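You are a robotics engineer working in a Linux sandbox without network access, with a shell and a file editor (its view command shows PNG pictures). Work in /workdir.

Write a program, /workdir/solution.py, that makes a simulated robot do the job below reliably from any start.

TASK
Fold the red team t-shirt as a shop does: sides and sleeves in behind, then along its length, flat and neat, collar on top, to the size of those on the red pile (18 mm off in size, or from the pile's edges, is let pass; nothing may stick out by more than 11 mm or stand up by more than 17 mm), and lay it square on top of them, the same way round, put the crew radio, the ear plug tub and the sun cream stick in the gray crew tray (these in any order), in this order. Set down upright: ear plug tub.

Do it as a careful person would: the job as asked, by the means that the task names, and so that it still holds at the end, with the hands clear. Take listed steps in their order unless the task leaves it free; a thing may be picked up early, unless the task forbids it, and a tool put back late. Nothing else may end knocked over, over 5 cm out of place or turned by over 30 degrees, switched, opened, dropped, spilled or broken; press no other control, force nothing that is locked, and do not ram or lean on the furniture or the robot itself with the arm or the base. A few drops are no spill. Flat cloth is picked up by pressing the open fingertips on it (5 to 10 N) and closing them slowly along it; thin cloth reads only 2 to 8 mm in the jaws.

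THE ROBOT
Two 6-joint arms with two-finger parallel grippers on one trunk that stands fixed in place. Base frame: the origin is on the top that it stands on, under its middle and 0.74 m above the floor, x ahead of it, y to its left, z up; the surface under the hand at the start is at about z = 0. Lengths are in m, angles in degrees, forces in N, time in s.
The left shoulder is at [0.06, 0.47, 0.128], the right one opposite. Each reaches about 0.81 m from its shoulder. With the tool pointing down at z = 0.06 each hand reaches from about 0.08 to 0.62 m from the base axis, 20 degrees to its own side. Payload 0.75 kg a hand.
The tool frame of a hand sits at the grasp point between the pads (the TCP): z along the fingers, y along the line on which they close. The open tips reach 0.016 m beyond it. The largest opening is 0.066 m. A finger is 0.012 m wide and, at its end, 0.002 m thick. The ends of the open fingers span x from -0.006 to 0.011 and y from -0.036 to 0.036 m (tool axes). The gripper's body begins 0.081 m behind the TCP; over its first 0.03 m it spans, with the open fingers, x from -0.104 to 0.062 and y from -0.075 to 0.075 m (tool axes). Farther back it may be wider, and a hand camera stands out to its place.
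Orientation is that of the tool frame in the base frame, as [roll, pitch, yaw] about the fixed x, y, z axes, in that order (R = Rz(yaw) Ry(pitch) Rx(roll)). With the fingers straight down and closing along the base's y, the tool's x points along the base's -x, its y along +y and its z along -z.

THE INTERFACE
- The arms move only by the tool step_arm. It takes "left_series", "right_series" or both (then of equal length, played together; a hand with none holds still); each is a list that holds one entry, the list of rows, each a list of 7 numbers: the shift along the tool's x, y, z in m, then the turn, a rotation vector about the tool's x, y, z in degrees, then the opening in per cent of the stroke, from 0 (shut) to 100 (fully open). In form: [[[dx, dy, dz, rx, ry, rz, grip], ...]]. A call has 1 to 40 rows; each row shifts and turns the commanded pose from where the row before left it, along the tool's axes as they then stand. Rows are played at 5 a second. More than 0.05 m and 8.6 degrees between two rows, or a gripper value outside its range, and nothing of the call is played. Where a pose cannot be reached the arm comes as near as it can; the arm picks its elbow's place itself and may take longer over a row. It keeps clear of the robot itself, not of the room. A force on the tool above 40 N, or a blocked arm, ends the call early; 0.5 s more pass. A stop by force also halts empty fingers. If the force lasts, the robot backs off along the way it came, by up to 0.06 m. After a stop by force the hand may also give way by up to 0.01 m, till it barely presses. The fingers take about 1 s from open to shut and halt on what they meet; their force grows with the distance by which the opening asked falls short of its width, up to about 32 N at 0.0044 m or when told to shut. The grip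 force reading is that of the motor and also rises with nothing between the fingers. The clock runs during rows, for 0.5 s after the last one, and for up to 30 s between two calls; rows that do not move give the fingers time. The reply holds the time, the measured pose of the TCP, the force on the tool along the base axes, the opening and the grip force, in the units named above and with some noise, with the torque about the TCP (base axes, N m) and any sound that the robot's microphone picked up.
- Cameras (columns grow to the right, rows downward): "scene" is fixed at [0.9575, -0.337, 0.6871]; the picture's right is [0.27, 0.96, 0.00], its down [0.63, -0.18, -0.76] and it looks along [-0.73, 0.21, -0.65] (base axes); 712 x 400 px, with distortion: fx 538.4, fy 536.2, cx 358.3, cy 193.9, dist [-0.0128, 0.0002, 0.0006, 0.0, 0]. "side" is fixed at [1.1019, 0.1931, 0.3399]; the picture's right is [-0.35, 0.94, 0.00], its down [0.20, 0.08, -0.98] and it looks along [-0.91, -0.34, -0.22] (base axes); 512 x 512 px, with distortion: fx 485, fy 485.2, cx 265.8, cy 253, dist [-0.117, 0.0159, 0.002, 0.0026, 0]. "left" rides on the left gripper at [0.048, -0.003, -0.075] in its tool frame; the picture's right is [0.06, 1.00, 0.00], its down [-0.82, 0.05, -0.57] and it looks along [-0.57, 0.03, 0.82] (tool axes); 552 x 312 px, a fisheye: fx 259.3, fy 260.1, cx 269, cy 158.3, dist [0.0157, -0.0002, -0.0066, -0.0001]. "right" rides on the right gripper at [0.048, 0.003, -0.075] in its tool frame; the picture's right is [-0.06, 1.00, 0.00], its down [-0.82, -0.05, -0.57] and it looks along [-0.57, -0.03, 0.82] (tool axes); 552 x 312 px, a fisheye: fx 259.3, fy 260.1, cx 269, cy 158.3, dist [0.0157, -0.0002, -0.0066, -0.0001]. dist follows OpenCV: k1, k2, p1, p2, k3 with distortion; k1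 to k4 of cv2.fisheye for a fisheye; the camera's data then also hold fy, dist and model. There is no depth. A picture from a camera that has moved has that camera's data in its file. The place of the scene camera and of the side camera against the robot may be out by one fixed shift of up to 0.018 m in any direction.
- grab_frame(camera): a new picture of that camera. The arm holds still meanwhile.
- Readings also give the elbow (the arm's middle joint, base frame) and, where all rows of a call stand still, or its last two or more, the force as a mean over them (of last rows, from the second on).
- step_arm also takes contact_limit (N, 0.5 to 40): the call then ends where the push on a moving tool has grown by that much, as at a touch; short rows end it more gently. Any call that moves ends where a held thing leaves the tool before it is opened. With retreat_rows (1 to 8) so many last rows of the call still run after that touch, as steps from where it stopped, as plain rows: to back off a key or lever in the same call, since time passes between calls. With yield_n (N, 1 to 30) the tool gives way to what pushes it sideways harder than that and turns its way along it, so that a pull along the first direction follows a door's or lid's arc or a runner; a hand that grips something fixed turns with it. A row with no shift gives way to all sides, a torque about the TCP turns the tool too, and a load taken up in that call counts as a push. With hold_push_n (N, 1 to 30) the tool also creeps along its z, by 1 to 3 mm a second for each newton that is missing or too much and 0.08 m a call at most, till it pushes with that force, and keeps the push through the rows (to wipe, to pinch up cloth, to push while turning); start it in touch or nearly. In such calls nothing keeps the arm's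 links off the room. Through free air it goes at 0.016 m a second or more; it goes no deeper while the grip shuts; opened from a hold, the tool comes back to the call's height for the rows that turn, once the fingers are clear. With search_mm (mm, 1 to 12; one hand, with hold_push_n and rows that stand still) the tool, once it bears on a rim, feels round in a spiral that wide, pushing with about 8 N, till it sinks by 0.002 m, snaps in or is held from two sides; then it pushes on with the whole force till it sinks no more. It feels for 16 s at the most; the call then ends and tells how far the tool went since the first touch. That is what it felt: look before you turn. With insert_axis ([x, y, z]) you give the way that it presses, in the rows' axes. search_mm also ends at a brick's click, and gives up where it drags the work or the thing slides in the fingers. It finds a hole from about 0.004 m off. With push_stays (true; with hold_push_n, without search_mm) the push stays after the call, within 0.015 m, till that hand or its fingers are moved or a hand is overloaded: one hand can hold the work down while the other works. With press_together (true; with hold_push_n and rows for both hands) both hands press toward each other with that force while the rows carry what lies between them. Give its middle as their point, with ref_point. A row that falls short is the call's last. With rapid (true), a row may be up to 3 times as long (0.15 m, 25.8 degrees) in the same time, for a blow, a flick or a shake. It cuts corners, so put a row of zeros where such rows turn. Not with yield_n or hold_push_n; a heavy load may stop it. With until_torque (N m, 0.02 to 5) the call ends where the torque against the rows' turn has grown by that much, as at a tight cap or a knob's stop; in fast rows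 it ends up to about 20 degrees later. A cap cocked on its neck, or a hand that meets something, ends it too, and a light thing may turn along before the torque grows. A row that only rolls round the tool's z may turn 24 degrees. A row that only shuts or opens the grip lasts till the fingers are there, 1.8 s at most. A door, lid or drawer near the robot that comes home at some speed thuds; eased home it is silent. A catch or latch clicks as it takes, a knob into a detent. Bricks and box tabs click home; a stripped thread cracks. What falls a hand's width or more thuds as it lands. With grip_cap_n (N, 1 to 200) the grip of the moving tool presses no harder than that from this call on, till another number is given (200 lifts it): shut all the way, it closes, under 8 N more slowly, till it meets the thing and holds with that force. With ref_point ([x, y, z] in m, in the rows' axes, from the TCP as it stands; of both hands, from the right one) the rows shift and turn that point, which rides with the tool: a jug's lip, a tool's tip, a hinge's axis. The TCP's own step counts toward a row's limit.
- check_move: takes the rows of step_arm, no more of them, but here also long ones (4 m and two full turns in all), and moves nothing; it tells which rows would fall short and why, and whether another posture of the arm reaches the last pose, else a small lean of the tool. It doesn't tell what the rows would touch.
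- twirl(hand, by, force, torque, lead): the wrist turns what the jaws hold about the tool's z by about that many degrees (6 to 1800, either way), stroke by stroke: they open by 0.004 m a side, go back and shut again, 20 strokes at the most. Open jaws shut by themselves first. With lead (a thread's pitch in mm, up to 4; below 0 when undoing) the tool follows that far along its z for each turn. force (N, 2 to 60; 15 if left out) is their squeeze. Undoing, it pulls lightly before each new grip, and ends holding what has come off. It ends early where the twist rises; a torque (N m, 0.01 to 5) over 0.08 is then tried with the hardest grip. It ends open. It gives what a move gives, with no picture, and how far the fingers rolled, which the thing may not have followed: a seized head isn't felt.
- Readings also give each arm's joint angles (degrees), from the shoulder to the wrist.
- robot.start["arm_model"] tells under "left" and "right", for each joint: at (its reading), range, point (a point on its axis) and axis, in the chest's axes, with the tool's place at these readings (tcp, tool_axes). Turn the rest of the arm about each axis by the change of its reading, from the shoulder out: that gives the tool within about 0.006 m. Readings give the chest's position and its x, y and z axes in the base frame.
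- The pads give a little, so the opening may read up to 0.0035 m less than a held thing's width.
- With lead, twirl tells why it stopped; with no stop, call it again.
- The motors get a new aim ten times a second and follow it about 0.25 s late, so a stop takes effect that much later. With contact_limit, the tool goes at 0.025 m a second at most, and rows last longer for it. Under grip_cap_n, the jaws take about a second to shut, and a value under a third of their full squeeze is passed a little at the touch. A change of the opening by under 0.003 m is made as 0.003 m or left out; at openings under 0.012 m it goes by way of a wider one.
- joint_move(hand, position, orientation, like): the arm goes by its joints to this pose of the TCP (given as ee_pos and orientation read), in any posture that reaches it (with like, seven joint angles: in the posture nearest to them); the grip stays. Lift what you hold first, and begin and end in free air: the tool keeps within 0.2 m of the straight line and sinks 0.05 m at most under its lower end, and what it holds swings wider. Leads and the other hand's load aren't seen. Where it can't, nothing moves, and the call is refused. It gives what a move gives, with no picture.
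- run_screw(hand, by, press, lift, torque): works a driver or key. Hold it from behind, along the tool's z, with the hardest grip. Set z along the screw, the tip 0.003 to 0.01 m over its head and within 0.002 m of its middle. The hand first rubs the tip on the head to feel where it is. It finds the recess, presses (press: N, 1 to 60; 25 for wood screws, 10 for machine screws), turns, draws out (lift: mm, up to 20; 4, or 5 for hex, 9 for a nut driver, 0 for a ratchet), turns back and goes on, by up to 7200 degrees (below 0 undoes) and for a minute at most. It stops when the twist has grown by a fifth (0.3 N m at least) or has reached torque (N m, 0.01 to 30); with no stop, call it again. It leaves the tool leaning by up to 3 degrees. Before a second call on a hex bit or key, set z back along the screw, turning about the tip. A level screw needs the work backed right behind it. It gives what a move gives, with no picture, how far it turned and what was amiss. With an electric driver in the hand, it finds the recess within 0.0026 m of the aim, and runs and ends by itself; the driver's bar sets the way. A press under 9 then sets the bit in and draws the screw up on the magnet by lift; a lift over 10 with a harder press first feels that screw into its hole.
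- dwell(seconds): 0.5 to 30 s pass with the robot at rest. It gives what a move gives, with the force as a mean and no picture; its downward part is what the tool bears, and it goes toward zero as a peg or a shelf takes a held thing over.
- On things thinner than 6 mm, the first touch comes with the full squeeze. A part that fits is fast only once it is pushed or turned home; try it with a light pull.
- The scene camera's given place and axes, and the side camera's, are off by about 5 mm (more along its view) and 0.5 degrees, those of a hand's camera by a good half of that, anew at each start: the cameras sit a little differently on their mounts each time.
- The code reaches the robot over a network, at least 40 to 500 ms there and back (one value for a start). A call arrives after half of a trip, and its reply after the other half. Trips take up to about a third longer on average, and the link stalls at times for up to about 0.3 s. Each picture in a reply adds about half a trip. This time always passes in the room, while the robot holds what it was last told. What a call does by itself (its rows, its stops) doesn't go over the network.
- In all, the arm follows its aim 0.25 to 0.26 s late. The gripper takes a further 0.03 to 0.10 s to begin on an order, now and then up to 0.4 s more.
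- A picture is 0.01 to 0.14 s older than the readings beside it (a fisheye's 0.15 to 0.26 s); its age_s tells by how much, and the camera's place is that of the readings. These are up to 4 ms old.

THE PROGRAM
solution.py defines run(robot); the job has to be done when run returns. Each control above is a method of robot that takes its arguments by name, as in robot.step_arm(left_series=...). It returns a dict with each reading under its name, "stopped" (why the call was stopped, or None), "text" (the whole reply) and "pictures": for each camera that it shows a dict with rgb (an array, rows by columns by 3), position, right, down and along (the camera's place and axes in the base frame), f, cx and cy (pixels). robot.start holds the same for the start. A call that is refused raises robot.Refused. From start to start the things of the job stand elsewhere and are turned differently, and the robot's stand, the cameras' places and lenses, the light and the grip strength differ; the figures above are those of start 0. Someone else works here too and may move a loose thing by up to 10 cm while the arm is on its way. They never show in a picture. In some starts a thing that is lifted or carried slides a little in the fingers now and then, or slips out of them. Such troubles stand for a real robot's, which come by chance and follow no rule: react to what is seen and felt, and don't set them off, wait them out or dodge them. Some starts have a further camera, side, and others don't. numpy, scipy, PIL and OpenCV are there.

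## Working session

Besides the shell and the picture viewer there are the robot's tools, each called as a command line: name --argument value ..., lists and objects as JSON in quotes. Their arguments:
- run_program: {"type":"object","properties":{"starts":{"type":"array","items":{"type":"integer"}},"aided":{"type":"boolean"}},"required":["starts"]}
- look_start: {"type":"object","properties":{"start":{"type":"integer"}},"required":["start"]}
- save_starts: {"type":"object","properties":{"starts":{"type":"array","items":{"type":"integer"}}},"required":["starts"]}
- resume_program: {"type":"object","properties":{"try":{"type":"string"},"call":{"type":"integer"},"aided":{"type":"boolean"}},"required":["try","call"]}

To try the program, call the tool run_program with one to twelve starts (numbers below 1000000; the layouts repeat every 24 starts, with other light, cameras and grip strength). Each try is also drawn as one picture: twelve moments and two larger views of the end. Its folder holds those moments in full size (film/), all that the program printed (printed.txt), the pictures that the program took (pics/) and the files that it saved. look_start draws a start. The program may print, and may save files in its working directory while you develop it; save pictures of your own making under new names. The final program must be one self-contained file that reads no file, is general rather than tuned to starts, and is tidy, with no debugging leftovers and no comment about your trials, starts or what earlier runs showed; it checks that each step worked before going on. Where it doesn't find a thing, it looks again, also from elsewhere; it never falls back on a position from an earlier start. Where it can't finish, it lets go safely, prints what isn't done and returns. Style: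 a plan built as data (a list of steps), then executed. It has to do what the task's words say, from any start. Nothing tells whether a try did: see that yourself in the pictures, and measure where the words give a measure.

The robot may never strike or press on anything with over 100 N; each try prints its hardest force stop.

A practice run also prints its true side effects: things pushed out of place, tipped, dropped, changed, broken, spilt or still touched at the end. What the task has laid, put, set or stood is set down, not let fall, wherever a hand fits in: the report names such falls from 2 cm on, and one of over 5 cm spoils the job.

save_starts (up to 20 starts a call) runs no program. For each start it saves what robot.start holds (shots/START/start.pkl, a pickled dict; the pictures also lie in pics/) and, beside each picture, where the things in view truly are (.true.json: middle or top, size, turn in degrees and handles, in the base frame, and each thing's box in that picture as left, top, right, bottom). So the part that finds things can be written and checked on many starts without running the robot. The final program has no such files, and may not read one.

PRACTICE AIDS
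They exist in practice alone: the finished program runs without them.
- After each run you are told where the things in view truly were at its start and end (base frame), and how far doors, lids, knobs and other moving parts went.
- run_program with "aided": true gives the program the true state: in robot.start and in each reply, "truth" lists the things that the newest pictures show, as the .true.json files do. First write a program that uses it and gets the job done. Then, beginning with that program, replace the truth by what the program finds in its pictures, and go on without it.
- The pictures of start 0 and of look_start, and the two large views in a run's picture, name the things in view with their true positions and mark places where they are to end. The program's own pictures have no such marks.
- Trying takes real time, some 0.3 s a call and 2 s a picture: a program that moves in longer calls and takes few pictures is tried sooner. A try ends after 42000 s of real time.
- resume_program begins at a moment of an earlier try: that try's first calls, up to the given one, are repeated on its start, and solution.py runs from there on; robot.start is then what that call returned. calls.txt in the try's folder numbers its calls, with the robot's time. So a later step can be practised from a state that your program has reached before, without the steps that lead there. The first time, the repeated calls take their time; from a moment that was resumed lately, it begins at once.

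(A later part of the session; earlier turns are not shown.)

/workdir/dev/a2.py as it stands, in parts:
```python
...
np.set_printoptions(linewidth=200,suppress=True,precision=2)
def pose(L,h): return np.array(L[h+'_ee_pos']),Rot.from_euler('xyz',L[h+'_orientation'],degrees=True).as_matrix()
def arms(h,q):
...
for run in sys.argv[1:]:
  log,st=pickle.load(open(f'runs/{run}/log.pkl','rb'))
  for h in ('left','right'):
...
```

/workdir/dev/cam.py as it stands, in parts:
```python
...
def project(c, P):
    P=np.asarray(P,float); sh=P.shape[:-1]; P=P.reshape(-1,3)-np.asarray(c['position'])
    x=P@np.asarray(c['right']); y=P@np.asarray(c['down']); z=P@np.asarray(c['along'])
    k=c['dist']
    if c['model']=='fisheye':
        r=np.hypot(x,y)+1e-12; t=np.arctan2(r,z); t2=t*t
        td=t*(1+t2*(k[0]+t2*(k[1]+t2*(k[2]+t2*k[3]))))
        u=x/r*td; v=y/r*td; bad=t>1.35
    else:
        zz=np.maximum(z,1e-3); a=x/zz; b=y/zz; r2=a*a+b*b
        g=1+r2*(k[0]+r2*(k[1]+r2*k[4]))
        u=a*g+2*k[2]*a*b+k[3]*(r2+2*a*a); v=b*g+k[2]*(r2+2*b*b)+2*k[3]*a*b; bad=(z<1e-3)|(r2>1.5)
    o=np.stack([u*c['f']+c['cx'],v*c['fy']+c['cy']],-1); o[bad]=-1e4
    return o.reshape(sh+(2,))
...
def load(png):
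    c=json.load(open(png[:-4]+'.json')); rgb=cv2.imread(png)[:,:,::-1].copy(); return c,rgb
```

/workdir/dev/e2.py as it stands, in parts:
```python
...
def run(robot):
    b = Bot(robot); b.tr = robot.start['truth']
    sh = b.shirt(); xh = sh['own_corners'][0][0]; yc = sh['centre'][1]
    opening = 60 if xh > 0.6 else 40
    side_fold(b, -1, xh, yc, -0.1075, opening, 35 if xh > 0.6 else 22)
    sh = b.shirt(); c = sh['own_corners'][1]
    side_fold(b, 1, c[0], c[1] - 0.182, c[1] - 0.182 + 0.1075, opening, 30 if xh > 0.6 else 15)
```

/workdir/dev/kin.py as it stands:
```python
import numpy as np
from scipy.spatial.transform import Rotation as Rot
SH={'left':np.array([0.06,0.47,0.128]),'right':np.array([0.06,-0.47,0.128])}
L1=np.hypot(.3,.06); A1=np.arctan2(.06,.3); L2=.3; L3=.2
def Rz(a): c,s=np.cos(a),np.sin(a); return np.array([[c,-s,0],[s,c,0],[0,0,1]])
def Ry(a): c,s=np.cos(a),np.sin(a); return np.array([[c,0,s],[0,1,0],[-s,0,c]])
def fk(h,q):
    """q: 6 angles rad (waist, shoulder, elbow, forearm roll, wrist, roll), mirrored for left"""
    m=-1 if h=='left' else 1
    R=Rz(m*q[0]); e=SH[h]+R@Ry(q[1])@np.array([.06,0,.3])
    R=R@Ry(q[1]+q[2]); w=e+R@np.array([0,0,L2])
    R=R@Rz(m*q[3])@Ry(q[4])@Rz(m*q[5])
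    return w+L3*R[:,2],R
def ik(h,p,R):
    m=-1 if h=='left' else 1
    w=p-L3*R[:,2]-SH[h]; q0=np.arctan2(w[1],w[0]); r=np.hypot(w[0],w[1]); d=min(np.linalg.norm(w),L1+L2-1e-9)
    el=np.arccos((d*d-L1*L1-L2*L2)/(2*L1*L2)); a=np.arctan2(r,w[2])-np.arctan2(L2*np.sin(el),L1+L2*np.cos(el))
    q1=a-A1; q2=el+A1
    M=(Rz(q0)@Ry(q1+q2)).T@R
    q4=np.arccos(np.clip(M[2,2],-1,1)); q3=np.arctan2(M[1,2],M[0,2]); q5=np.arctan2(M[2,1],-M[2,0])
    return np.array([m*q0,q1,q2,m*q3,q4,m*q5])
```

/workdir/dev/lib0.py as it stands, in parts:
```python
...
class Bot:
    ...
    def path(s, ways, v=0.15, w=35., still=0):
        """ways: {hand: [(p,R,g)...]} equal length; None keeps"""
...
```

```bash
cd /workdir; cat >> dev/cam.py <<'EOF'

from scipy import ndimage as ndi
from scipy.spatial.transform import Rotation as Rot
from scipy.optimize import least_squares
def rays(c,uv):
    """unit rays in camera axes"""
    K=np.array([[c['f'],0,c['cx']],[0,c['fy'],c['cy']],[0,0,1.]]); uv=np.asarray(uv,float).reshape(-1,2); k=np.asarray(c['dist'],float)
    if c['model']=='fisheye':
        a=(uv-[c['cx'],c['cy']])/[c['f'],c['fy']]; td=np.linalg.norm(a,axis=1)+1e-12; t=td.copy()
        for _ in range(6): t2=t*t; t=td/(1+t2*(k[0]+t2*(k[1]+t2*(k[2]+t2*k[3]))))
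        return np.c_[a/td[:,None]*np.sin(t)[:,None],np.cos(t)]
    a=cv2.undistortPoints(uv[:,None],K,k)[:,0]; d=np.c_[a,np.ones(len(a))]
    return d/np.linalg.norm(d,axis=1)[:,None]
def axes(c): return np.c_[c['right'],c['down'],c['along']]
def redness(rgb):
    f=cv2.GaussianBlur(rgb.astype(np.float32),(0,0),0.8)
    return f,(f[...,0]-f[...,1])/(f[...,0]+f[...,1]+20)
def red_mask(rgb):
    f,r=redness(rgb)
    m=(r>0.2)&(f[...,0]>35)&((f[...,1]-f[...,2])<0.25*(f[...,0]-f[...,1]))
    return ndi.binary_opening(m,iterations=1)
def edges(rgb):
    f,r=redness(rgb); m=ndi.binary_fill_holes(red_mask(rgb))
    cs,_=cv2.findContours(m.astype(np.uint8),cv2.RETR_EXTERNAL,cv2.CHAIN_APPROX_NONE)
    cs=[c[:,0] for c in cs if len(c)>60]
    if not cs: return np.zeros((0,2))
    p=np.vstack(cs).astype(float)
    s=cv2.GaussianBlur(m.astype(np.float32),(0,0),2.0); gy,gx=np.gradient(s)
    i=p.astype(int); n=-np.c_[gx[i[:,1],i[:,0]],gy[i[:,1],i[:,0]]]; n/=np.linalg.norm(n,axis=1)[:,None]+1e-9
    t=np.arange(-5,6.01,0.25); q=p[:,None]+t[None,:,None]*n[:,None]
    G=ndi.map_coordinates(f[...,1],[q[...,1],q[...,0]],order=1,mode='constant',cval=0)
    lo=G[:,:8].mean(1); hi=G[:,-10:].mean(1)
    ok=(hi>1.7*lo)&(hi>70)&(G[:,:8].min(1)>0)&(G[:,-10:].min(1)>0.8*hi)
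    d=np.maximum(np.gradient(G,axis=1),0); d=np.maximum(d-0.5*d.max(1)[:,None],0)
    tt=(d*t).sum(1)/(d.sum(1)+1e-9)
    return (p+tt[:,None]*n)[ok]
def poly_dist(P,poly):
    a=poly; b=np.roll(poly,-1,0); e=b-a; L=np.linalg.norm(e,axis=1); e=e/L[:,None]
    d=P[:,None]-a[None]; t=np.clip((d*e).sum(-1),0,L); r=d-t[...,None]*e; D=np.linalg.norm(r,axis=-1); j=D.argmin(1); k=np.arange(len(P))
    return D[k,j]*np.sign(r[k,j,0]*e[j,1]-r[k,j,1]*e[j,0]),j
HALF=[(0.016,0),(0.014,0.03),(0.009,0.047),(0,0.058),(0.011,0.071),(0.045,0.152),(0.113,0.277),(0.220,0.222),(0.207,0.182),(0.5,0.182)]
def shirt_poly(half=HALF):
    h=np.array(half); return np.vstack([h,(h*[1,-1])[:0:-1]])
def on_plane(pos,A,d,z):
    w=d@A.T; return (pos+w*((z-pos[2])/np.minimum(w[:,2],-0.05))[:,None])[:,:2]
EOF
cat > dev/a3.py <<'EOF'
import sys; sys.path.insert(0,'dev')
from cam import *
import kin
np.set_printoptions(linewidth=200,suppress=True,precision=1)
allp=[]; OUT={}
for run in sys.argv[1:]:
    log,st=pickle.load(open(f'runs/{run}/log.pkl','rb'))
    sh=st['truth'][0]; o=np.array([sh['own_corners'][0][0]-0.5,sh['centre'][1]]); poly=shirt_poly()
    OUT[run]=[]
    for r in log:
        if 'pic' not in r: continue
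        c=r['pic']; h=r['h']; e=edges(c['rgb'])[::2]
        if len(e)<40: continue
        d=rays(c,e); A=axes(c); tcp=np.array(r['last'][h+'_ee_pos'])
        w=d@A.T; d=d[w[:,2]<-0.3]
        def pts(x):
            D=Rot.from_rotvec(x[3:],degrees=True).as_matrix(); pos=tcp+x[:3]/1e3+D@(c['position']-tcp)
            P=on_plane(pos,D@A,d,0.003); return P-o,np.linalg.norm(np.c_[P-pos[:2],np.full(len(P),pos[2])],axis=1)
        def res(x):
            P,dist=pts(x); return np.r_[poly_dist(P,poly)[0]/dist*260,x[:3]/10,x[3:]/5]
        x=np.zeros(6)
        for sc in (15,5,1.5,0.7): s=least_squares(res,x,loss='cauchy',f_scale=sc); x=s.x
        rr=res(x)[:-6]; inl=np.abs(rr)<2; d=d[inl]; P,dist=pts(x); allp.append(P[dist<0.4])
        sd=np.sqrt(np.diag(np.linalg.inv(s.jac.T@s.jac)))
        Rm=Rot.from_euler('xyz',r['last'][h+'_orientation'],degrees=True).as_matrix()
        q=kin.ik(h,tcp,Rm)
        OUT[run].append(dict(h=h,q=q,x=x,d=d,A=A,pos=c['position'],tcp=tcp,R=Rm,o=o,sd=sd,qc=kin.ik(h,r['p'],r['R'])))
        if run==sys.argv[1]: print(h[0],inl.sum(),len(inl),round(rr[inl].std(),2),'q',np.degrees(q).round().astype(int),'dp',x[:3],'drot',x[3:],'tool',Rm.T@x[3:],'sd',sd)
pickle.dump(OUT,open('dev/a3.pkl','wb'))
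P=np.vstack(allp); im=np.full((1100,620,3),255,np.uint8)
for p in P: 
    i,j=int((p[0]+0.02)*2000),int((abs(p[1])+0.005)*2000)
    if 0<=i<1100 and 0<=j<620: im[i,j]=np.maximum(im[i,j].astype(int)-100,0)
cv2.polylines(im,[((np.array(HALF)[:,::-1]+[0.005,0.02])*2000).astype(np.int32)],False,(0,0,255),1)
cv2.imwrite('view/o.png',im)
EOF
time python3 dev/a3.py 007_start15 007_start10 007_start2
```

```text
l 7 429 1.22 q [ 34   1 115  -1  65  34] dp [-0.  0.  0.] drot [0. 0. 0.] tool [-0.  0. -0.] sd [0. 0. 0. 0. 0. 0.]
l 246 357 0.76 q [ 53  19  67  16 103  32] dp [-7.  -4.1  0.7] drot [-3.7 -0.9  1.1] tool [ 3.2 -2.3  0.1] sd [0.9 1.7 0.5 0.3 0.2 0.1]
l 133 134 0.09 q [37 13 96 19 50 27] dp [-4.9 -0.3  6.1] drot [-2.7 -1.7  1.6] tool [ 2.4 -2.3 -1.2] sd [5.6 4.3 3.8 1.1 0.1 0.1]
l 231 335 0.6 q [61 41 44  0 96 20] dp [-4.2 -7.2  2.1] drot [-2.6 -0.1 -0.2] tool [ 1.9 -1.8  0.2] sd [0.6 1.6 0.4 0.3 0.1 0.1]
l 179 352 0.55 q [42 31 67  2 88 42] dp [ -28.1   56.2 -130.6] drot [-30.9  -0.9   0.8] tool [30.8 -1.   2.4] sd [ 1.5  1.  12.1  2.1  0.   0.1]
l 61 337 0.92 q [ 67  17  86   4 100  13] dp [0. 0. 0.] drot [0. 0. 0.] tool [ 0.  0. -0.] sd [0. 0. 0. 0. 0. 0.]
l 180 321 0.58 q [ 43   9 104   0  67  43] dp [-6.1 25.6 18.9] drot [-20.6   0.1   1.1] tool [20.6  0.  -0.9] sd [0.6 0.4 1.3 0.2 0.3 0.1]
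l 160 311 0.43 q [33 16 93  5 74 44] dp [ -11.6    2.4 -103.5] drot [-50.1  -0.4   1.4] tool [49.  10.   3.3] sd [0.4 2.5 2.2 8.3 1.7 0.5]
l 82 421 0.64 q [23 12 75 13 85 23] dp [-125.6   27.4 -141.5] drot [-27.5   5.5  48.7] tool [ 26.2  -7.5 -49.1] sd [0.6 0.4 1.1 0.2 0.2 0.3]
l 53 479 1.37 q [ 69  -8 103  -1  85  84] dp [0. 0. 0.] drot [0. 0. 0.] tool [0. 0. 0.] sd [8.2 5.6 9.5 3.8 2.3 0. ]
l 250 269 0.72 q [ 40  -7 106  33  80  35] dp [  1.6 -12.2  16. ] drot [-0.3 -1.1  1. ] tool [ 0.5 -1.4 -0.3] sd [1.1 1.4 1.7 0.3 0.2 0.1]
l 112 505 0.64 q [ 38  -2 107  -1  75  32] dp [-21.5 -43.2 142.4] drot [ 8.1 15.3  0.2] tool [-6.1 16.2  0.2] sd [3.1 4.7 5.1 0.8 0.6 0.2]
l 135 433 0.73 q [ 30  25  53   0 102  29] dp [ -33.    14.5 -130.6] drot [-19.2  19.2  58.7] tool [ 19.2  19.7 -58.5] sd [1.  0.5 0.4 0.2 0.2 0.3]
l 155 243 0.33 q [ 53  -2 116  -1  68  68] dp [  8.7  99.  -14.8] drot [-58.    4.5  -0.2] tool [55.  18.9  1.2] sd [1.  1.3 2.2 1.1 0.5 0.2]
l 47 245 0.41 q [ 58   6 105  23  58  47] dp [0. 0. 0.] drot [0. 0. 0.] tool [-0.  0. -0.] sd [0. 0. 0. 0. 0. 0.]
l 133 355 0.55 q [ 51  31  49   0 100  50] dp [   0.7  114.3 -108.7] drot [-32.8  -0.9   0.2] tool [32.7 -1.4 -0.2] sd [0.4 0.4 1.2 0.2 0.2 0.2]
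l 86 381 0.5 q [ 41  25  58 -10  92  40] dp [  24.7   85.6 -122.9] drot [-29.1  29.5  46.2] tool [ 20.5  33.4 -48.1] sd [1.7 0.5 0.5 0.2 0.4 0.3]
l 73 513 1.13 q [ 43 -18 131   1  65   6] dp [ 1.1 -0.3  1.9] drot [-2.  -2.3 -1.2] tool [ 0.3 -3.   1.3] sd [0.5 0.7 0.5 0.  0.  0. ]
l 137 259 0.29 q [37 22 86  0 72 37] dp [ -34.7   17.4 -101.3] drot [-26.   26.8   2.7] tool [26.2 26.7 -2.6] sd [2.6 1.9 7.1 2.2 9.3 0.1]
l 47 512 1.2 q [ 59  20  82 -19 101  52] dp [-121.2   18.   -61.8] drot [-33.  -13.4 -20.9] tool [ 31.  -25.7   9. ] sd [0.4 0.1 0.2 0.1 0.  0.1]
l 34 450 0.98 q [57 15 89  2 75 56] dp [-111.6   61.2  -49.8] drot [ -5.1 -12.6 -33.2] tool [  4.4 -11.6  33.7] sd [0.5 0.9 0.5 0.2 0.1 0.4]
l 0 248 nan q [64 21 80 -1 79 56] dp [0. 0. 0.] drot [0. 0. 0.] tool [-0.  0. -0.] sd [0. 0. 0. 0. 0. 0.]
l 31 428 1.01 q [ 33  33  46   1 122  34] dp [ 64.7  15.5 -36.7] drot [-13.4  13.8  22.5] tool [ 19.2  17.3 -14.4] sd [2.7 2.6 7.8 1.2 0.5 0.4]
l 134 156 0.39 q [43 29 77  7 74 24] dp [ -6.1 -17.7  12. ] drot [ 0.2 -1.2  0.9] tool [-0.5 -1.2 -0.8] sd [1.1 2.  1.1 0.5 0.1 0.1]
l 172 373 0.59 q [ 42   6 103   0  72  41] dp [-2.8 -1.7 -6.3] drot [-4.6 -1.2  0.8] tool [ 4.6 -1.2 -0.8] sd [0.8 0.8 1.7 0.3 0.1 0.1]
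l 94 502 0.9 q [ 60   1 114  -1  73  36] dp [0. 0. 0.] drot [0. 0. 0.] tool [-0.  0. -0.] sd [0. 0. 0. 0. 0. 0.]
r 58 148 1.09 q [ 37 -11 110   0  81  37] dp [ 73.4 -35.  133.3] drot [-3.9 16.5  9.5] tool [ 3.9 16.5 -9.5] sd [6.8 5.3 8.1 1.2 1.  0.3]
r 187 221 0.57 q [53 32 59  6 93 78] dp [-2.1 -2.2 -6.4] drot [ 0.4 -2.5  2.8] tool [-1.1 -2.3 -2.8] sd [1.  1.  0.6 0.2 0.3 0.1]
r 100 274 0.67 q [57 27 66 -2 92 57] dp [-51.6 128.7 104.7] drot [-16.9  18.9  -6. ] tool [16.9 19.3  4.4] sd [2.3 4.7 0.7 0.7 0.5 0.3]
r 59 277 0.93 q [ 53  27  54   0 100  47] dp [0.  0.2 0.2] drot [0.3 0.4 0.2] tool [-0.3  0.4 -0.2] sd [3.1 1.5 9.5 0.  0.  0. ]
r 102 102 0.19 q [ 49  38  56 -18 106  47] dp [0.6 4.  0.6] drot [-1.2 -0.9  3.1] tool [ 1.2 -2.2 -2.4] sd [9.9 1.9 9.6 0.8 2.1 0.1]
r 260 445 0.85 q [73 24 64  5 93 65] dp [ -3.5  10.5 -11. ] drot [-0.4 -3.9  2.3] tool [ 1.2 -3.8 -2.2] sd [0.6 1.1 0.6 0.2 0.2 0.1]
r 169 277 0.62 q [ 65   9 105   0  67  65] dp [  6.6 -17.9   7.4] drot [13.6 -1.3  3.6] tool [-13.6  -1.4  -3.6] sd [1.  0.6 1.5 0.1 0.7 0.2]
r 251 536 0.54 q [69 32 73 -6 72 27] dp [-1.7  8.  -0.4] drot [-0.9 -2.7  3.4] tool [ 2.2 -1.5 -3.6] sd [0.3 0.6 0.2 0.1 0.1 0.1]
r 97 185 0.27 q [ 26 -22 112  17  68  23] dp [-73.8  41.7 192.7] drot [-19.3  -2.3   3. ] tool [18.  -0.  -7.8] sd [5.4 4.2 7.3 0.7 0.5 0.3]
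r 129 135 0.2 q [ 26  19  94   0  67 -23] dp [40.9 21.1 35.4] drot [-15.1   5.1  10.2] tool [  6.1  14.7 -10.2] sd [4.6 1.9 2.4 0.9 0.9 0.7]
r 185 319 0.92 q [ 69   5 106  -6  77  70] dp [ 3.5 -0.6 -7.9] drot [ 2.8 -3.1  3.7] tool [-3.  -3.7 -3. ] sd [0.5 1.6 0.8 0.6 0.1 0.1]
r 250 362 0.84 q [ 63 -11 109  -2  83  57] dp [ 5.1  3.8 -4.7] drot [-0.  -2.3  3.3] tool [ 0.2 -2.3 -3.3] sd [1.  0.7 1.  0.2 0.2 0.1]
r 122 437 0.7 q [73 23 74  0 84 73] dp [-16.7  45.1 -36. ] drot [-9.7 -7.4  2.5] tool [ 9.7 -7.5 -2.4] sd [0.7 1.2 0.9 0.2 0.3 0.2]
r 173 178 0.41 q [ 37  30  65 -14  86 -10] dp [7.4 2.3 0.7] drot [-1.   0.4  4.2] tool [ 0.7  0.  -4.3] sd [2.9 1.1 0.7 0.4 0.7 0.3]
r 71 71 0.1 q [43 24 93  1 33 42] dp [-0.   2.5 -0.2] drot [0.8 0.2 3.5] tool [-2.   1.3 -2.7] sd [10.   6.  10.   4.7  5.   0.5]
r 225 330 0.64 q [73 30 60  0 90 21] dp [-2.1 12.8 -1.6] drot [-1.8 -3.   3.2] tool [ 3.5 -0.4 -3.1] sd [0.5 0.8 0.7 0.2 0.1 0.1]
r 120 120 0.11 q [40 19 89  0 73 40] dp [0.  0.2 0.1] drot [-0.1 -0.6  4.2] tool [ 0.2 -0.7 -4.2] sd [10.   7.3  9.7  3.6  5.2  1.7]
r 70 213 0.75 q [ 76  21  73 -17  91  67] dp [ 0.   0.5 -0.3] drot [ 0.2 -1.1  1.6] tool [-0.4 -1.5 -1.3] sd [3.  9.1 3.3 1.4 0.  1.1]
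r 89 110 0.71 q [ 32   1 103   0  77  32] dp [ 0.9  0.1 -4.5] drot [-0.7 -2.   3.4] tool [ 0.7 -2.1 -3.3] sd [ 2.6  4.6 11.7  2.8  0.9  0.6]
r 197 399 0.78 q [76 12 85 -8 87 72] dp [ 0.3  7.5 -2.8] drot [-0.3 -2.7  3. ] tool [ 0.1 -3.  -2.7] sd [1.1 1.4 0.6 0.2 0.3 0.1]
r 130 130 0.15 q [ 35  36  45   0 101  35] dp [-0.5  3.4 -1.2] drot [-1.6 -2.   2.6] tool [ 1.7 -2.  -2.5] sd [5.8 1.6 6.  0.8 0.9 0.2]
r 136 142 0.41 q [ 66   1 119   0  61  13] dp [-23.8  25.2  24.9] drot [-1.1 -4.8  0.6] tool [ 4.5 -2.  -0.5] sd [ 3.9 12.7  5.4  5.5  1.6  1.7]
r 143 161 0.64 q [62  8 82 -6 98 61] dp [-0.3  4.9 -3.3] drot [-0.6 -2.6  2.8] tool [ 0.6 -3.  -2.3] sd [1.1 1.1 1.5 0.2 0.2 0.1]
r 69 69 0.08 q [ 39  44  53 -12 110  50] dp [-0.   0.1  0. ] drot [-0.  -0.4  3.2] tool [ 0.3 -1.8 -2.6] sd [10.   6.9  9.9  3.7  5.1  1. ]
r 175 178 0.5 q [55 45 43  0 94 55] dp [-0.9 -3.  -5. ] drot [ 0.5 -2.5  2.9] tool [-0.5 -2.5 -2.8] sd [0.4 1.2 0.6 0.2 0.1 0.1]
r 40 186 1.1 q [ 59  36  53 -19 113  14] dp [0.  0.2 0.1] drot [1.8 0.7 0.8] tool [-1.6 -1.  -1. ] sd [10.  3. 10.  0.  0.  2.]
numpy/_core/_methods.py:222: RuntimeWarning: Degrees of freedom <= 0 for slice
  ret = _var(a, axis=axis, dtype=dtype, out=out, ddof=ddof,
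numpy/_core/_methods.py:180: RuntimeWarning: invalid value encountered in divide
  arrmean = um.true_divide(arrmean, div, out=arrmean,
numpy/_core/_methods.py:214: RuntimeWarning: invalid value encountered in scalar divide
  ret = ret.dtype.type(ret / rcount)

real	0m33.360s
user	0m32.523s
sys	0m0.471s
```

View /workdir/view/o.png

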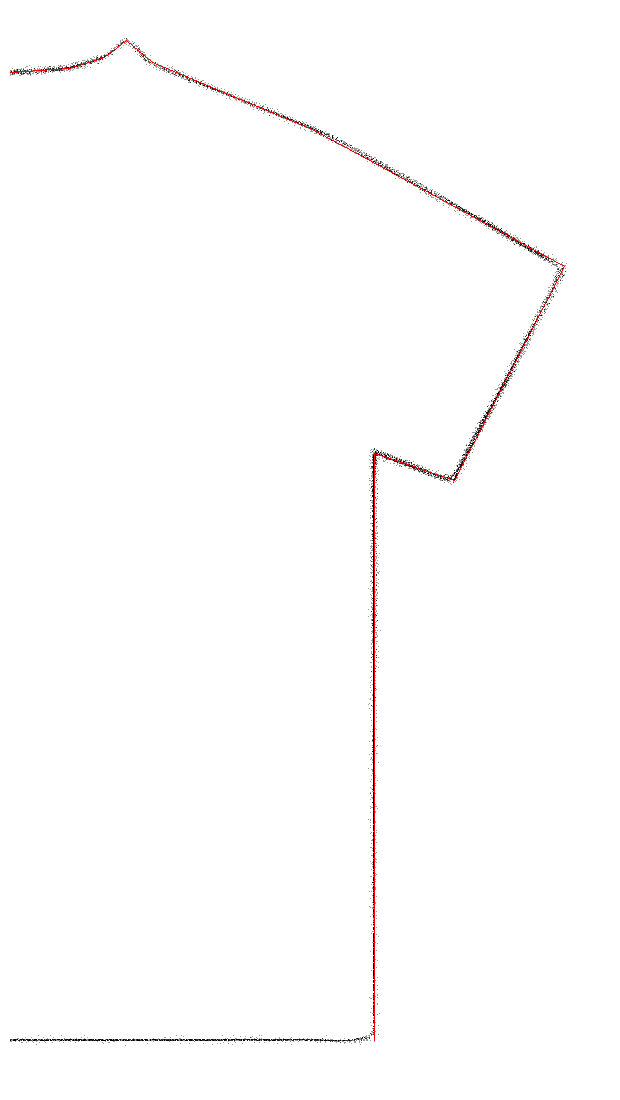

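```bash
cd /workdir; sed -i 's/^HALF=.*/HALF=[(0.016,0),(0.014,0.03),(0.009,0.047),(0,0.058),(0.011,0.071),(0.044,0.153),(0.114,0.276),(0.220,0.222),(0.206,0.182),(0.5,0.182)]/' dev/cam.py; cat > dev/a4.py <<'EOF'
import sys; sys.path.insert(0,'dev')
from cam import *
import kin
np.set_printoptions(linewidth=200,suppress=True,precision=1)
def pose(L,h): return np.array(L[h+'_ee_pos']),Rot.from_euler('xyz',L[h+'_orientation'],degrees=True).as_matrix()
def load_views(run):
    log,st=pickle.load(open(f'runs/{run}/log.pkl','rb'))
    sh=st['truth'][0]; o=np.array([sh['own_corners'][0][0]-0.5,sh['centre'][1]]); V={'left':[],'right':[]}
    for r in log:
        if 'pic' not in r: continue
        c=r['pic']; h=r['h']; e=edges(c['rgb'])[::3]
        if len(e)<20: continue
        d=rays(c,e); A=axes(c); p,R=pose(r['last'],h)
        w=d@A.T; P=on_plane(c['position'],A,d,0.003)-o
        ok=(w[:,2]<-0.35)&(np.abs(poly_dist(P,shirt_poly())[0])<0.05)&((P[:,1]<0.235)|((P[:,0]<0.2)&(P[:,1]<0.29)))
        if ok.sum()<15: continue
        q=kin.ik(h,p,R)
        V[h].append(dict(d=d[ok]@(R.T@A).T,cp=R.T@(c['position']-p),q=q,p=p,R=R,qc=kin.ik(h,r['p'],r['R'])))
    return V,o,st
def resid(v,p,R,o):
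    pos=p+R@v['cp']; P=on_plane(pos,R,v['d'],0.003); dist=np.linalg.norm(np.c_[P-pos[:2],np.full(len(P),pos[2])],axis=1)
    return poly_dist(P-o,shirt_poly())[0]/dist*260
def rv(v): return Rot.from_rotvec(v,degrees=True).as_matrix()
def model(h,v,x):
    q=v['q']; m=-1 if h=='left' else 1; rad=np.array([np.cos(m*q[0]),np.sin(m*q[0]),0])
    a,b,c=np.sin(q[1]+kin.A1),np.sin(q[1]+q[2]),v['R'][:,2]@rad
    dq=x[:6]+np.array([0,x[6]*(a+b-1.3),x[7]*(b-0.9),0,x[8]*c,0])
    p,R=kin.fk(h,q+np.radians(dq)); return p+x[15:18]/1e3+R@x[9:12]/1e3,R@rv(x[12:15])
if __name__=='__main__':
  for run in sys.argv[1:]:
    V,o,st=load_views(run)
    for h in V:
        pri=np.r_[[3]*6,[2]*3,[3]*3,[0.5]*3,[2]*3]
        def res(x): return np.r_[np.concatenate([resid(v,*model(h,v,x),o) for v in V[h]]),x/pri*2]
        x=np.zeros(18)
        for sc in (8,2,1): x=least_squares(res,x,loss='cauchy',f_scale=sc,max_nfev=15).x
        print(run,h,'med',np.median(np.abs(res(x))).round(2),'dq',x[:6],'flex',x[6:9],'cam',x[9:12],x[12:15],'base',x[15:])
        if run==sys.argv[1]:
          for v in V[h]:
            p,R=model(h,v,x)
            f=lambda y: np.r_[resid(v,p+y[:3]/1e3,R@rv(y[3:]),o),y[:3]/3,y[3:]/1]
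            s=least_squares(f,np.zeros(6),loss='cauchy',f_scale=1); y=s.x
            print('   ',len(v['d']),np.median(np.abs(f(y*0))).round(2),np.median(np.abs(f(y))).round(2),np.degrees(v['q']).round().astype(int),'dp',(p-v['p'])*1e3,'rest',y[:3],y[3:])
EOF
time python3 dev/a4.py 007_start15 007_start10 007_start2
```

```text
007_start15 left med 0.38 dq [-0.9 -0.8  0.1  1.6 -2.1 -0.7] flex [ 0.3  0.9 -0.6] cam [ 1.6  2.6 -5.2] [ 0.1 -0.1  0. ] base [-9.8 -4.6 -7.6]
    109 0.18 0.26 [ 34   1 115  -1  65  34] dp [-5.2 -5.3  2.2] rest [-3.3  0.6 -2. ] [ 0.7 -1.4 -0.5]
    152 0.46 0.43 [ 53  19  67  16 103  32] dp [-4.  -4.9  2.7] rest [-2.5  1.1 -2.3] [ 0.3 -0.6 -0.1]
    88 0.11 0.06 [37 13 96 19 50 27] dp [-2.3  0.   5.5] rest [-1.3  0.9 -0.5] [ 0.2  0.3 -0.2]
    155 0.46 0.23 [61 41 44  0 96 20] dp [-3.1 -5.5  3. ] rest [-1.8 -2.6 -1. ] [-0.6  0.4  0.3]
    143 0.35 0.12 [42 31 67  2 88 42] dp [-4.3 -4.6  2.5] rest [-2.9  0.5 -0.4] [ 0.2 -0.1  0.1]
    143 0.96 0.47 [ 67  17  86   4 100  13] dp [-4.9 -8.   0.1] rest [-14.9   1.3 -13.7] [-3.8 -3.8 -0.9]
    111 0.19 0.24 [ 43   9 104   0  67  43] dp [-5.4 -5.8  2.5] rest [-0.9  3.2 -9.6] [ 1.2 -1.9  0.3]
    118 0.16 0.13 [33 16 93  5 74 44] dp [-4.5 -4.4  2.8] rest [-1.2  1.5 -4.2] [0.6 0.3 0. ]
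    129 0.23 0.08 [23 12 75 13 85 23] dp [-5.1 -0.9  4. ] rest [ 0.6 -0.8  1.1] [-0.1  0.1 -0.1]
    156 0.58 0.48 [ 69  -8 103  -1  85  84] dp [-10.4  -7.4   1.6] rest [-1.6 -2.1 -2.3] [-0.4 -0.9  0.3]
    171 0.59 0.44 [ 40  -7 106  33  80  35] dp [-3.3 -3.2  3.2] rest [ 4.1 -7.8 11. ] [-2.5  0.4 -0.2]
    98 0.24 0.22 [ 38  -2 107  -1  75  32] dp [-6.3 -5.2  2. ] rest [ 0.9  0.6 -6.2] [ 0.7 -0.4 -0.1]
    123 0.17 0.07 [ 30  25  53   0 102  29] dp [-5.6 -2.4  2.9] rest [-0.1 -0.3  0.1] [-0.1 -0.  -0. ]
    102 0.72 0.48 [ 53  -2 116  -1  68  68] dp [-7.8 -7.9  1.8] rest [ 3.1  2.7 -1.7] [ 1.5  1.  -0.4]
    138 1.04 0.63 [ 58   6 105  23  58  47] dp [-2.5 -5.   4.7] rest [-2.6  2.4 -3.4] [-0.6  0.   0.9]
    135 0.33 0.27 [ 51  31  49   0 100  50] dp [-5.5 -4.5  2.9] rest [-3.4  0.5 -0.7] [ 0.  -0.2  0.2]
    128 0.14 0.07 [ 41  25  58 -10  92  40] dp [-6.5 -3.6  2.5] rest [-0.4 -0.1  0.5] [-0.  -0.   0.1]
    195 0.94 0.88 [ 43 -18 131   1  65   6] dp [-5.  -6.5  1.5] rest [ 4.1 -1.8 -1.3] [0.6 1.1 0.4]
    93 0.18 0.07 [37 22 86  0 72 37] dp [-4.6 -4.2  2.9] rest [-0.5  0.5 -0.2] [ 0.2  0.3 -0. ]
    80 0.26 0.18 [ 59  20  82 -19 101  52] dp [-8.4 -6.8 -1.6] rest [ 1.9 14.8  0.9] [ 5.2 -0.7 -0.2]
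    101 0.95 0.32 [57 15 89  2 75 56] dp [-6.  -6.1  3. ] rest [-8.9 -4.  -4. ] [-0.5 -2.2  0.6]
    98 0.72 0.48 [64 21 80 -1 79 56] dp [-6.2 -6.5  2.7] rest [-4.3  2.1 -4.2] [-0.2 -0.9  0.6]
    142 0.22 0.11 [ 33  33  46   1 122  34] dp [-4.5 -3.3  0.8] rest [-0.1  0.3 -0.4] [ 0.  -0.  -0.1]
    91 0.48 0.1 [43 29 77  7 74 24] dp [-2.5 -4.   3.3] rest [ -4.2 -12.1   7.8] [-2.8  0.7 -0.1]
    118 0.29 0.21 [ 42   6 103   0  72  41] dp [-5.8 -5.5  2.3] rest [ 2.7  4.  -9.4] [ 1.7  0.2 -0.1]
    204 1.05 0.61 [ 60   1 114  -1  73  36] dp [-6.7 -7.9  1.2] rest [ 0.2  2.9 -0.6] [ 0.6 -0.7  0.4]
007_start15 right med 0.54 dq [ 0.5  0.1 -0.3 -2.3 -0.5 -2.3] flex [0.1 2.2 0.1] cam [-1.9  1.2  0.1] [-0.2 -0.1 -0. ] base [-5.   2.9 -1.6]
    64 0.52 0.77 [ 37 -11 110   0  81  37] dp [ 2.3  1.1 -1.2] rest [ -4.2   7.2 -11.5] [ 0.2 -1.6  1. ]
    143 0.48 0.32 [53 32 59  6 93 78] dp [ 1.7  2.4 -3.3] rest [-2.6 -3.8 -2.6] [-0.9  0.3  0.1]
    129 0.36 0.2 [57 27 66 -2 92 57] dp [ 1.8  3.7 -2.1] rest [-0.  -5.2 -5.7] [-1.2 -0.4 -0.1]
    137 0.23 0.16 [ 53  27  54   0 100  47] dp [ 1.5  3.6 -1.9] rest [-1.9  0.3 -0.2] [ 0.1 -0.2 -0.1]
    69 0.23 0.06 [ 49  38  56 -18 106  47] dp [ 1.7  3.6 -0.9] rest [-0.   0.4 -0. ] [ 0.2 -0.  -0.2]
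    191 0.53 0.65 [73 24 64  5 93 65] dp [ 1.4  5.2 -2.9] rest [-3.5  1.3 -6.9] [ 0.  -1.   0.3]
    122 1.29 0.42 [ 65   9 105   0  67  65] dp [ 2.4  5.5 -0.7] rest [ 3.8 -8.4 -0.1] [-4.9  0.8  0.2]
    173 0.96 0.43 [69 32 73 -6 72 27] dp [-0.2  6.5 -0.8] rest [-2.1  1.7  0.1] [0.7 0.1 0.1]
    83 0.31 0.1 [ 26 -22 112  17  68  23] dp [ 0.3  0.3 -1.8] rest [0.3 0.9 0.3] [ 0.2 -0.2 -0.2]
    90 0.42 0.13 [ 26  19  94   0  67 -23] dp [ 0.   2.9 -1.1] rest [40.6 16.2 38. ] [ 3.5 14.5 -6.8]
    182 1.38 0.93 [ 69   5 106  -6  77  70] dp [ 3.   5.8 -0.5] rest [ 1.7 -0.3 -2.9] [ 0.3  0.4 -0.3]
    197 0.57 0.48 [ 63 -11 109  -2  83  57] dp [ 2.9  3.9 -0.9] rest [ 2.2 -0.1 -3.6] [-0.4  0.  -0.2]
    137 0.43 0.52 [73 23 74  0 84 73] dp [ 1.7  5.1 -1.8] rest [-2.3  3.7 -2.3] [ 1.3 -0.8 -0.4]
    119 0.62 0.09 [ 37  30  65 -14  86 -10] dp [-0.   3.6 -0.7] rest [ 3.7 -0.4  1.7] [-0.7  0.1 -0.8]
    47 0.42 0.05 [43 24 93  1 33 42] dp [-1.2  6.1  1.4] rest [ 0.  -0.2  0. ] [-0.1  0.1 -0.3]
    173 0.71 0.73 [73 30 60  0 90 21] dp [-0.2  6.  -2.2] rest [-3.8  4.6 -2.8] [1.6 0.2 0. ]
    80 0.22 0.07 [40 19 89  0 73 40] dp [ 1.9  2.7 -1.4] rest [-0.  -0.1 -0.1] [ 0.  -0.  -0.2]
    113 0.48 0.67 [ 76  21  73 -17  91  67] dp [1.3 6.4 0.6] rest [-3.2  0.4 -3.5] [ 0.1 -0.6  0.3]
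    61 0.23 0.21 [ 32   1 103   0  77  32] dp [ 1.9  1.3 -1.2] rest [-0.6 -1.1  0.2] [-0.2  0.1 -0.2]
    161 0.65 0.76 [76 12 85 -8 87 72] dp [ 2.1  5.8 -0.4] rest [-0.9  1.  -2.6] [-0.  -0.4  0.1]
    87 0.45 0.09 [ 35  36  45   0 101  35] dp [ 0.9  2.2 -2.3] rest [-0.2  0.8 -0.1] [ 0.1 -0.1 -0.2]
    95 1.34 0.29 [ 66   1 119   0  61  13] dp [ 0.9  7.3 -0.2] rest [-23.7   0.2  13.5] [ 2.3 -8.7  0.5]
    107 0.33 0.25 [62  8 82 -6 98 61] dp [ 2.5  4.  -1.1] rest [-1.3 -0.6 -4.2] [-0.3 -0.4  0.1]
    46 0.3 0.05 [ 39  44  53 -12 110  50] dp [ 1.5  2.1 -2.2] rest [-0.  -0.1 -0. ] [ 0.  -0.1 -0.1]
    118 1.01 0.15 [55 45 43  0 94 55] dp [ 1.1  3.7 -2.4] rest [-2.5 -6.3 -2.5] [-1.2 -0.3 -0.1]
    80 0.3 0.19 [ 59  36  53 -19 113  14] dp [ 0.2  5.1 -1.4] rest [-0.4 -1.  -0.3] [-0.1 -0.2 -0. ]
007_start10 left med 0.44 dq [-1.  -0.6  0.1  2.1 -0.6 -5.6] flex [ 0.4 -0.2 -0.5] cam [ 0.7 -0.5 -6. ] [ 0.4 -0.4  0. ] base [-4.9 -5.2 -4.5]
007_start10 right med 0.56 dq [ 0.3 -0.4 -0.1 -1.5 -0.7  1.2] flex [0.1 0.4 0.3] cam [-4.2  1.6  1.1] [-0.4  0.   0. ] base [-7.7  4.8 -1.8]
007_start2 left med 0.59 dq [-0.4 -0.2 -0.4  0.1  0.8  1.9] flex [ 0.  -0.2 -0.6] cam [-1.7  2.7 -2.5] [ 0.7  0.3 -0. ] base [-5.1 -6.6 -5.5]
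007_start2 right med 0.5 dq [-0.3 -0.9  0.4 -0.4 -1.3 -3.6] flex [ 0.3 -0.4 -0.2] cam [-0.4 -1.5 -3.5] [ 0.1  0.  -0. ] base [-7.2  5.4 -4. ]
real	0m24.656s
user	0m39.517s
sys	0m0.499s
```

```bash
cd /workdir; cat > dev/a5.py <<'EOF'
import sys; sys.path.insert(0,'dev')
from a4 import *
run='007_start15'
log,st=pickle.load(open(f'runs/{run}/log.pkl','rb'))
o=np.array([0.131,0.05]); poly=shirt_poly()
dense=np.vstack([np.linspace(poly[i],poly[(i+1)%len(poly)],40) for i in range(len(poly))])+o
X={'left':np.array([-0.9,-0.8,0.1,1.6,-2.1,-0.7,.3,.9,-.6,1.6,2.6,-5.2,.1,-.1,0,-9.8,-4.6,-7.6])}
ims=[]
rs=[r for r in log if 'pic' in r]
for i in (5,10,13,17,20,25):
    r=rs[i]; c=dict(r['pic']); h=r['h']; p,R=pose(r['last'],h)
    p2,R2=model(h,dict(q=kin.ik(h,p,R),R=R),X[h]); A=R2@R.T@axes(c); c['position']=p2+R2@R.T@(c['position']-p); c['right'],c['down'],c['along']=A.T
    im=cv2.resize(c['rgb'],None,fx=1.5,fy=1.5,interpolation=cv2.INTER_CUBIC)
    for u in project(c,np.c_[dense,np.full(len(dense),0.003)]): cv2.circle(im,tuple(np.round(u*1.5+.25).astype(int)),1,(0,255,0),-1)
    for u in edges(c['rgb'])[::3]: cv2.circle(im,tuple(np.round(u*1.5+.25).astype(int)),1,(0,0,255),-1)
    ims.append(im)
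cv2.imwrite('view/m.png',np.vstack([np.hstack(ims[i:i+2]) for i in (0,2,4)])[:,:,::-1])
EOF
python3 dev/a5.py
```

```text
(no output)
```

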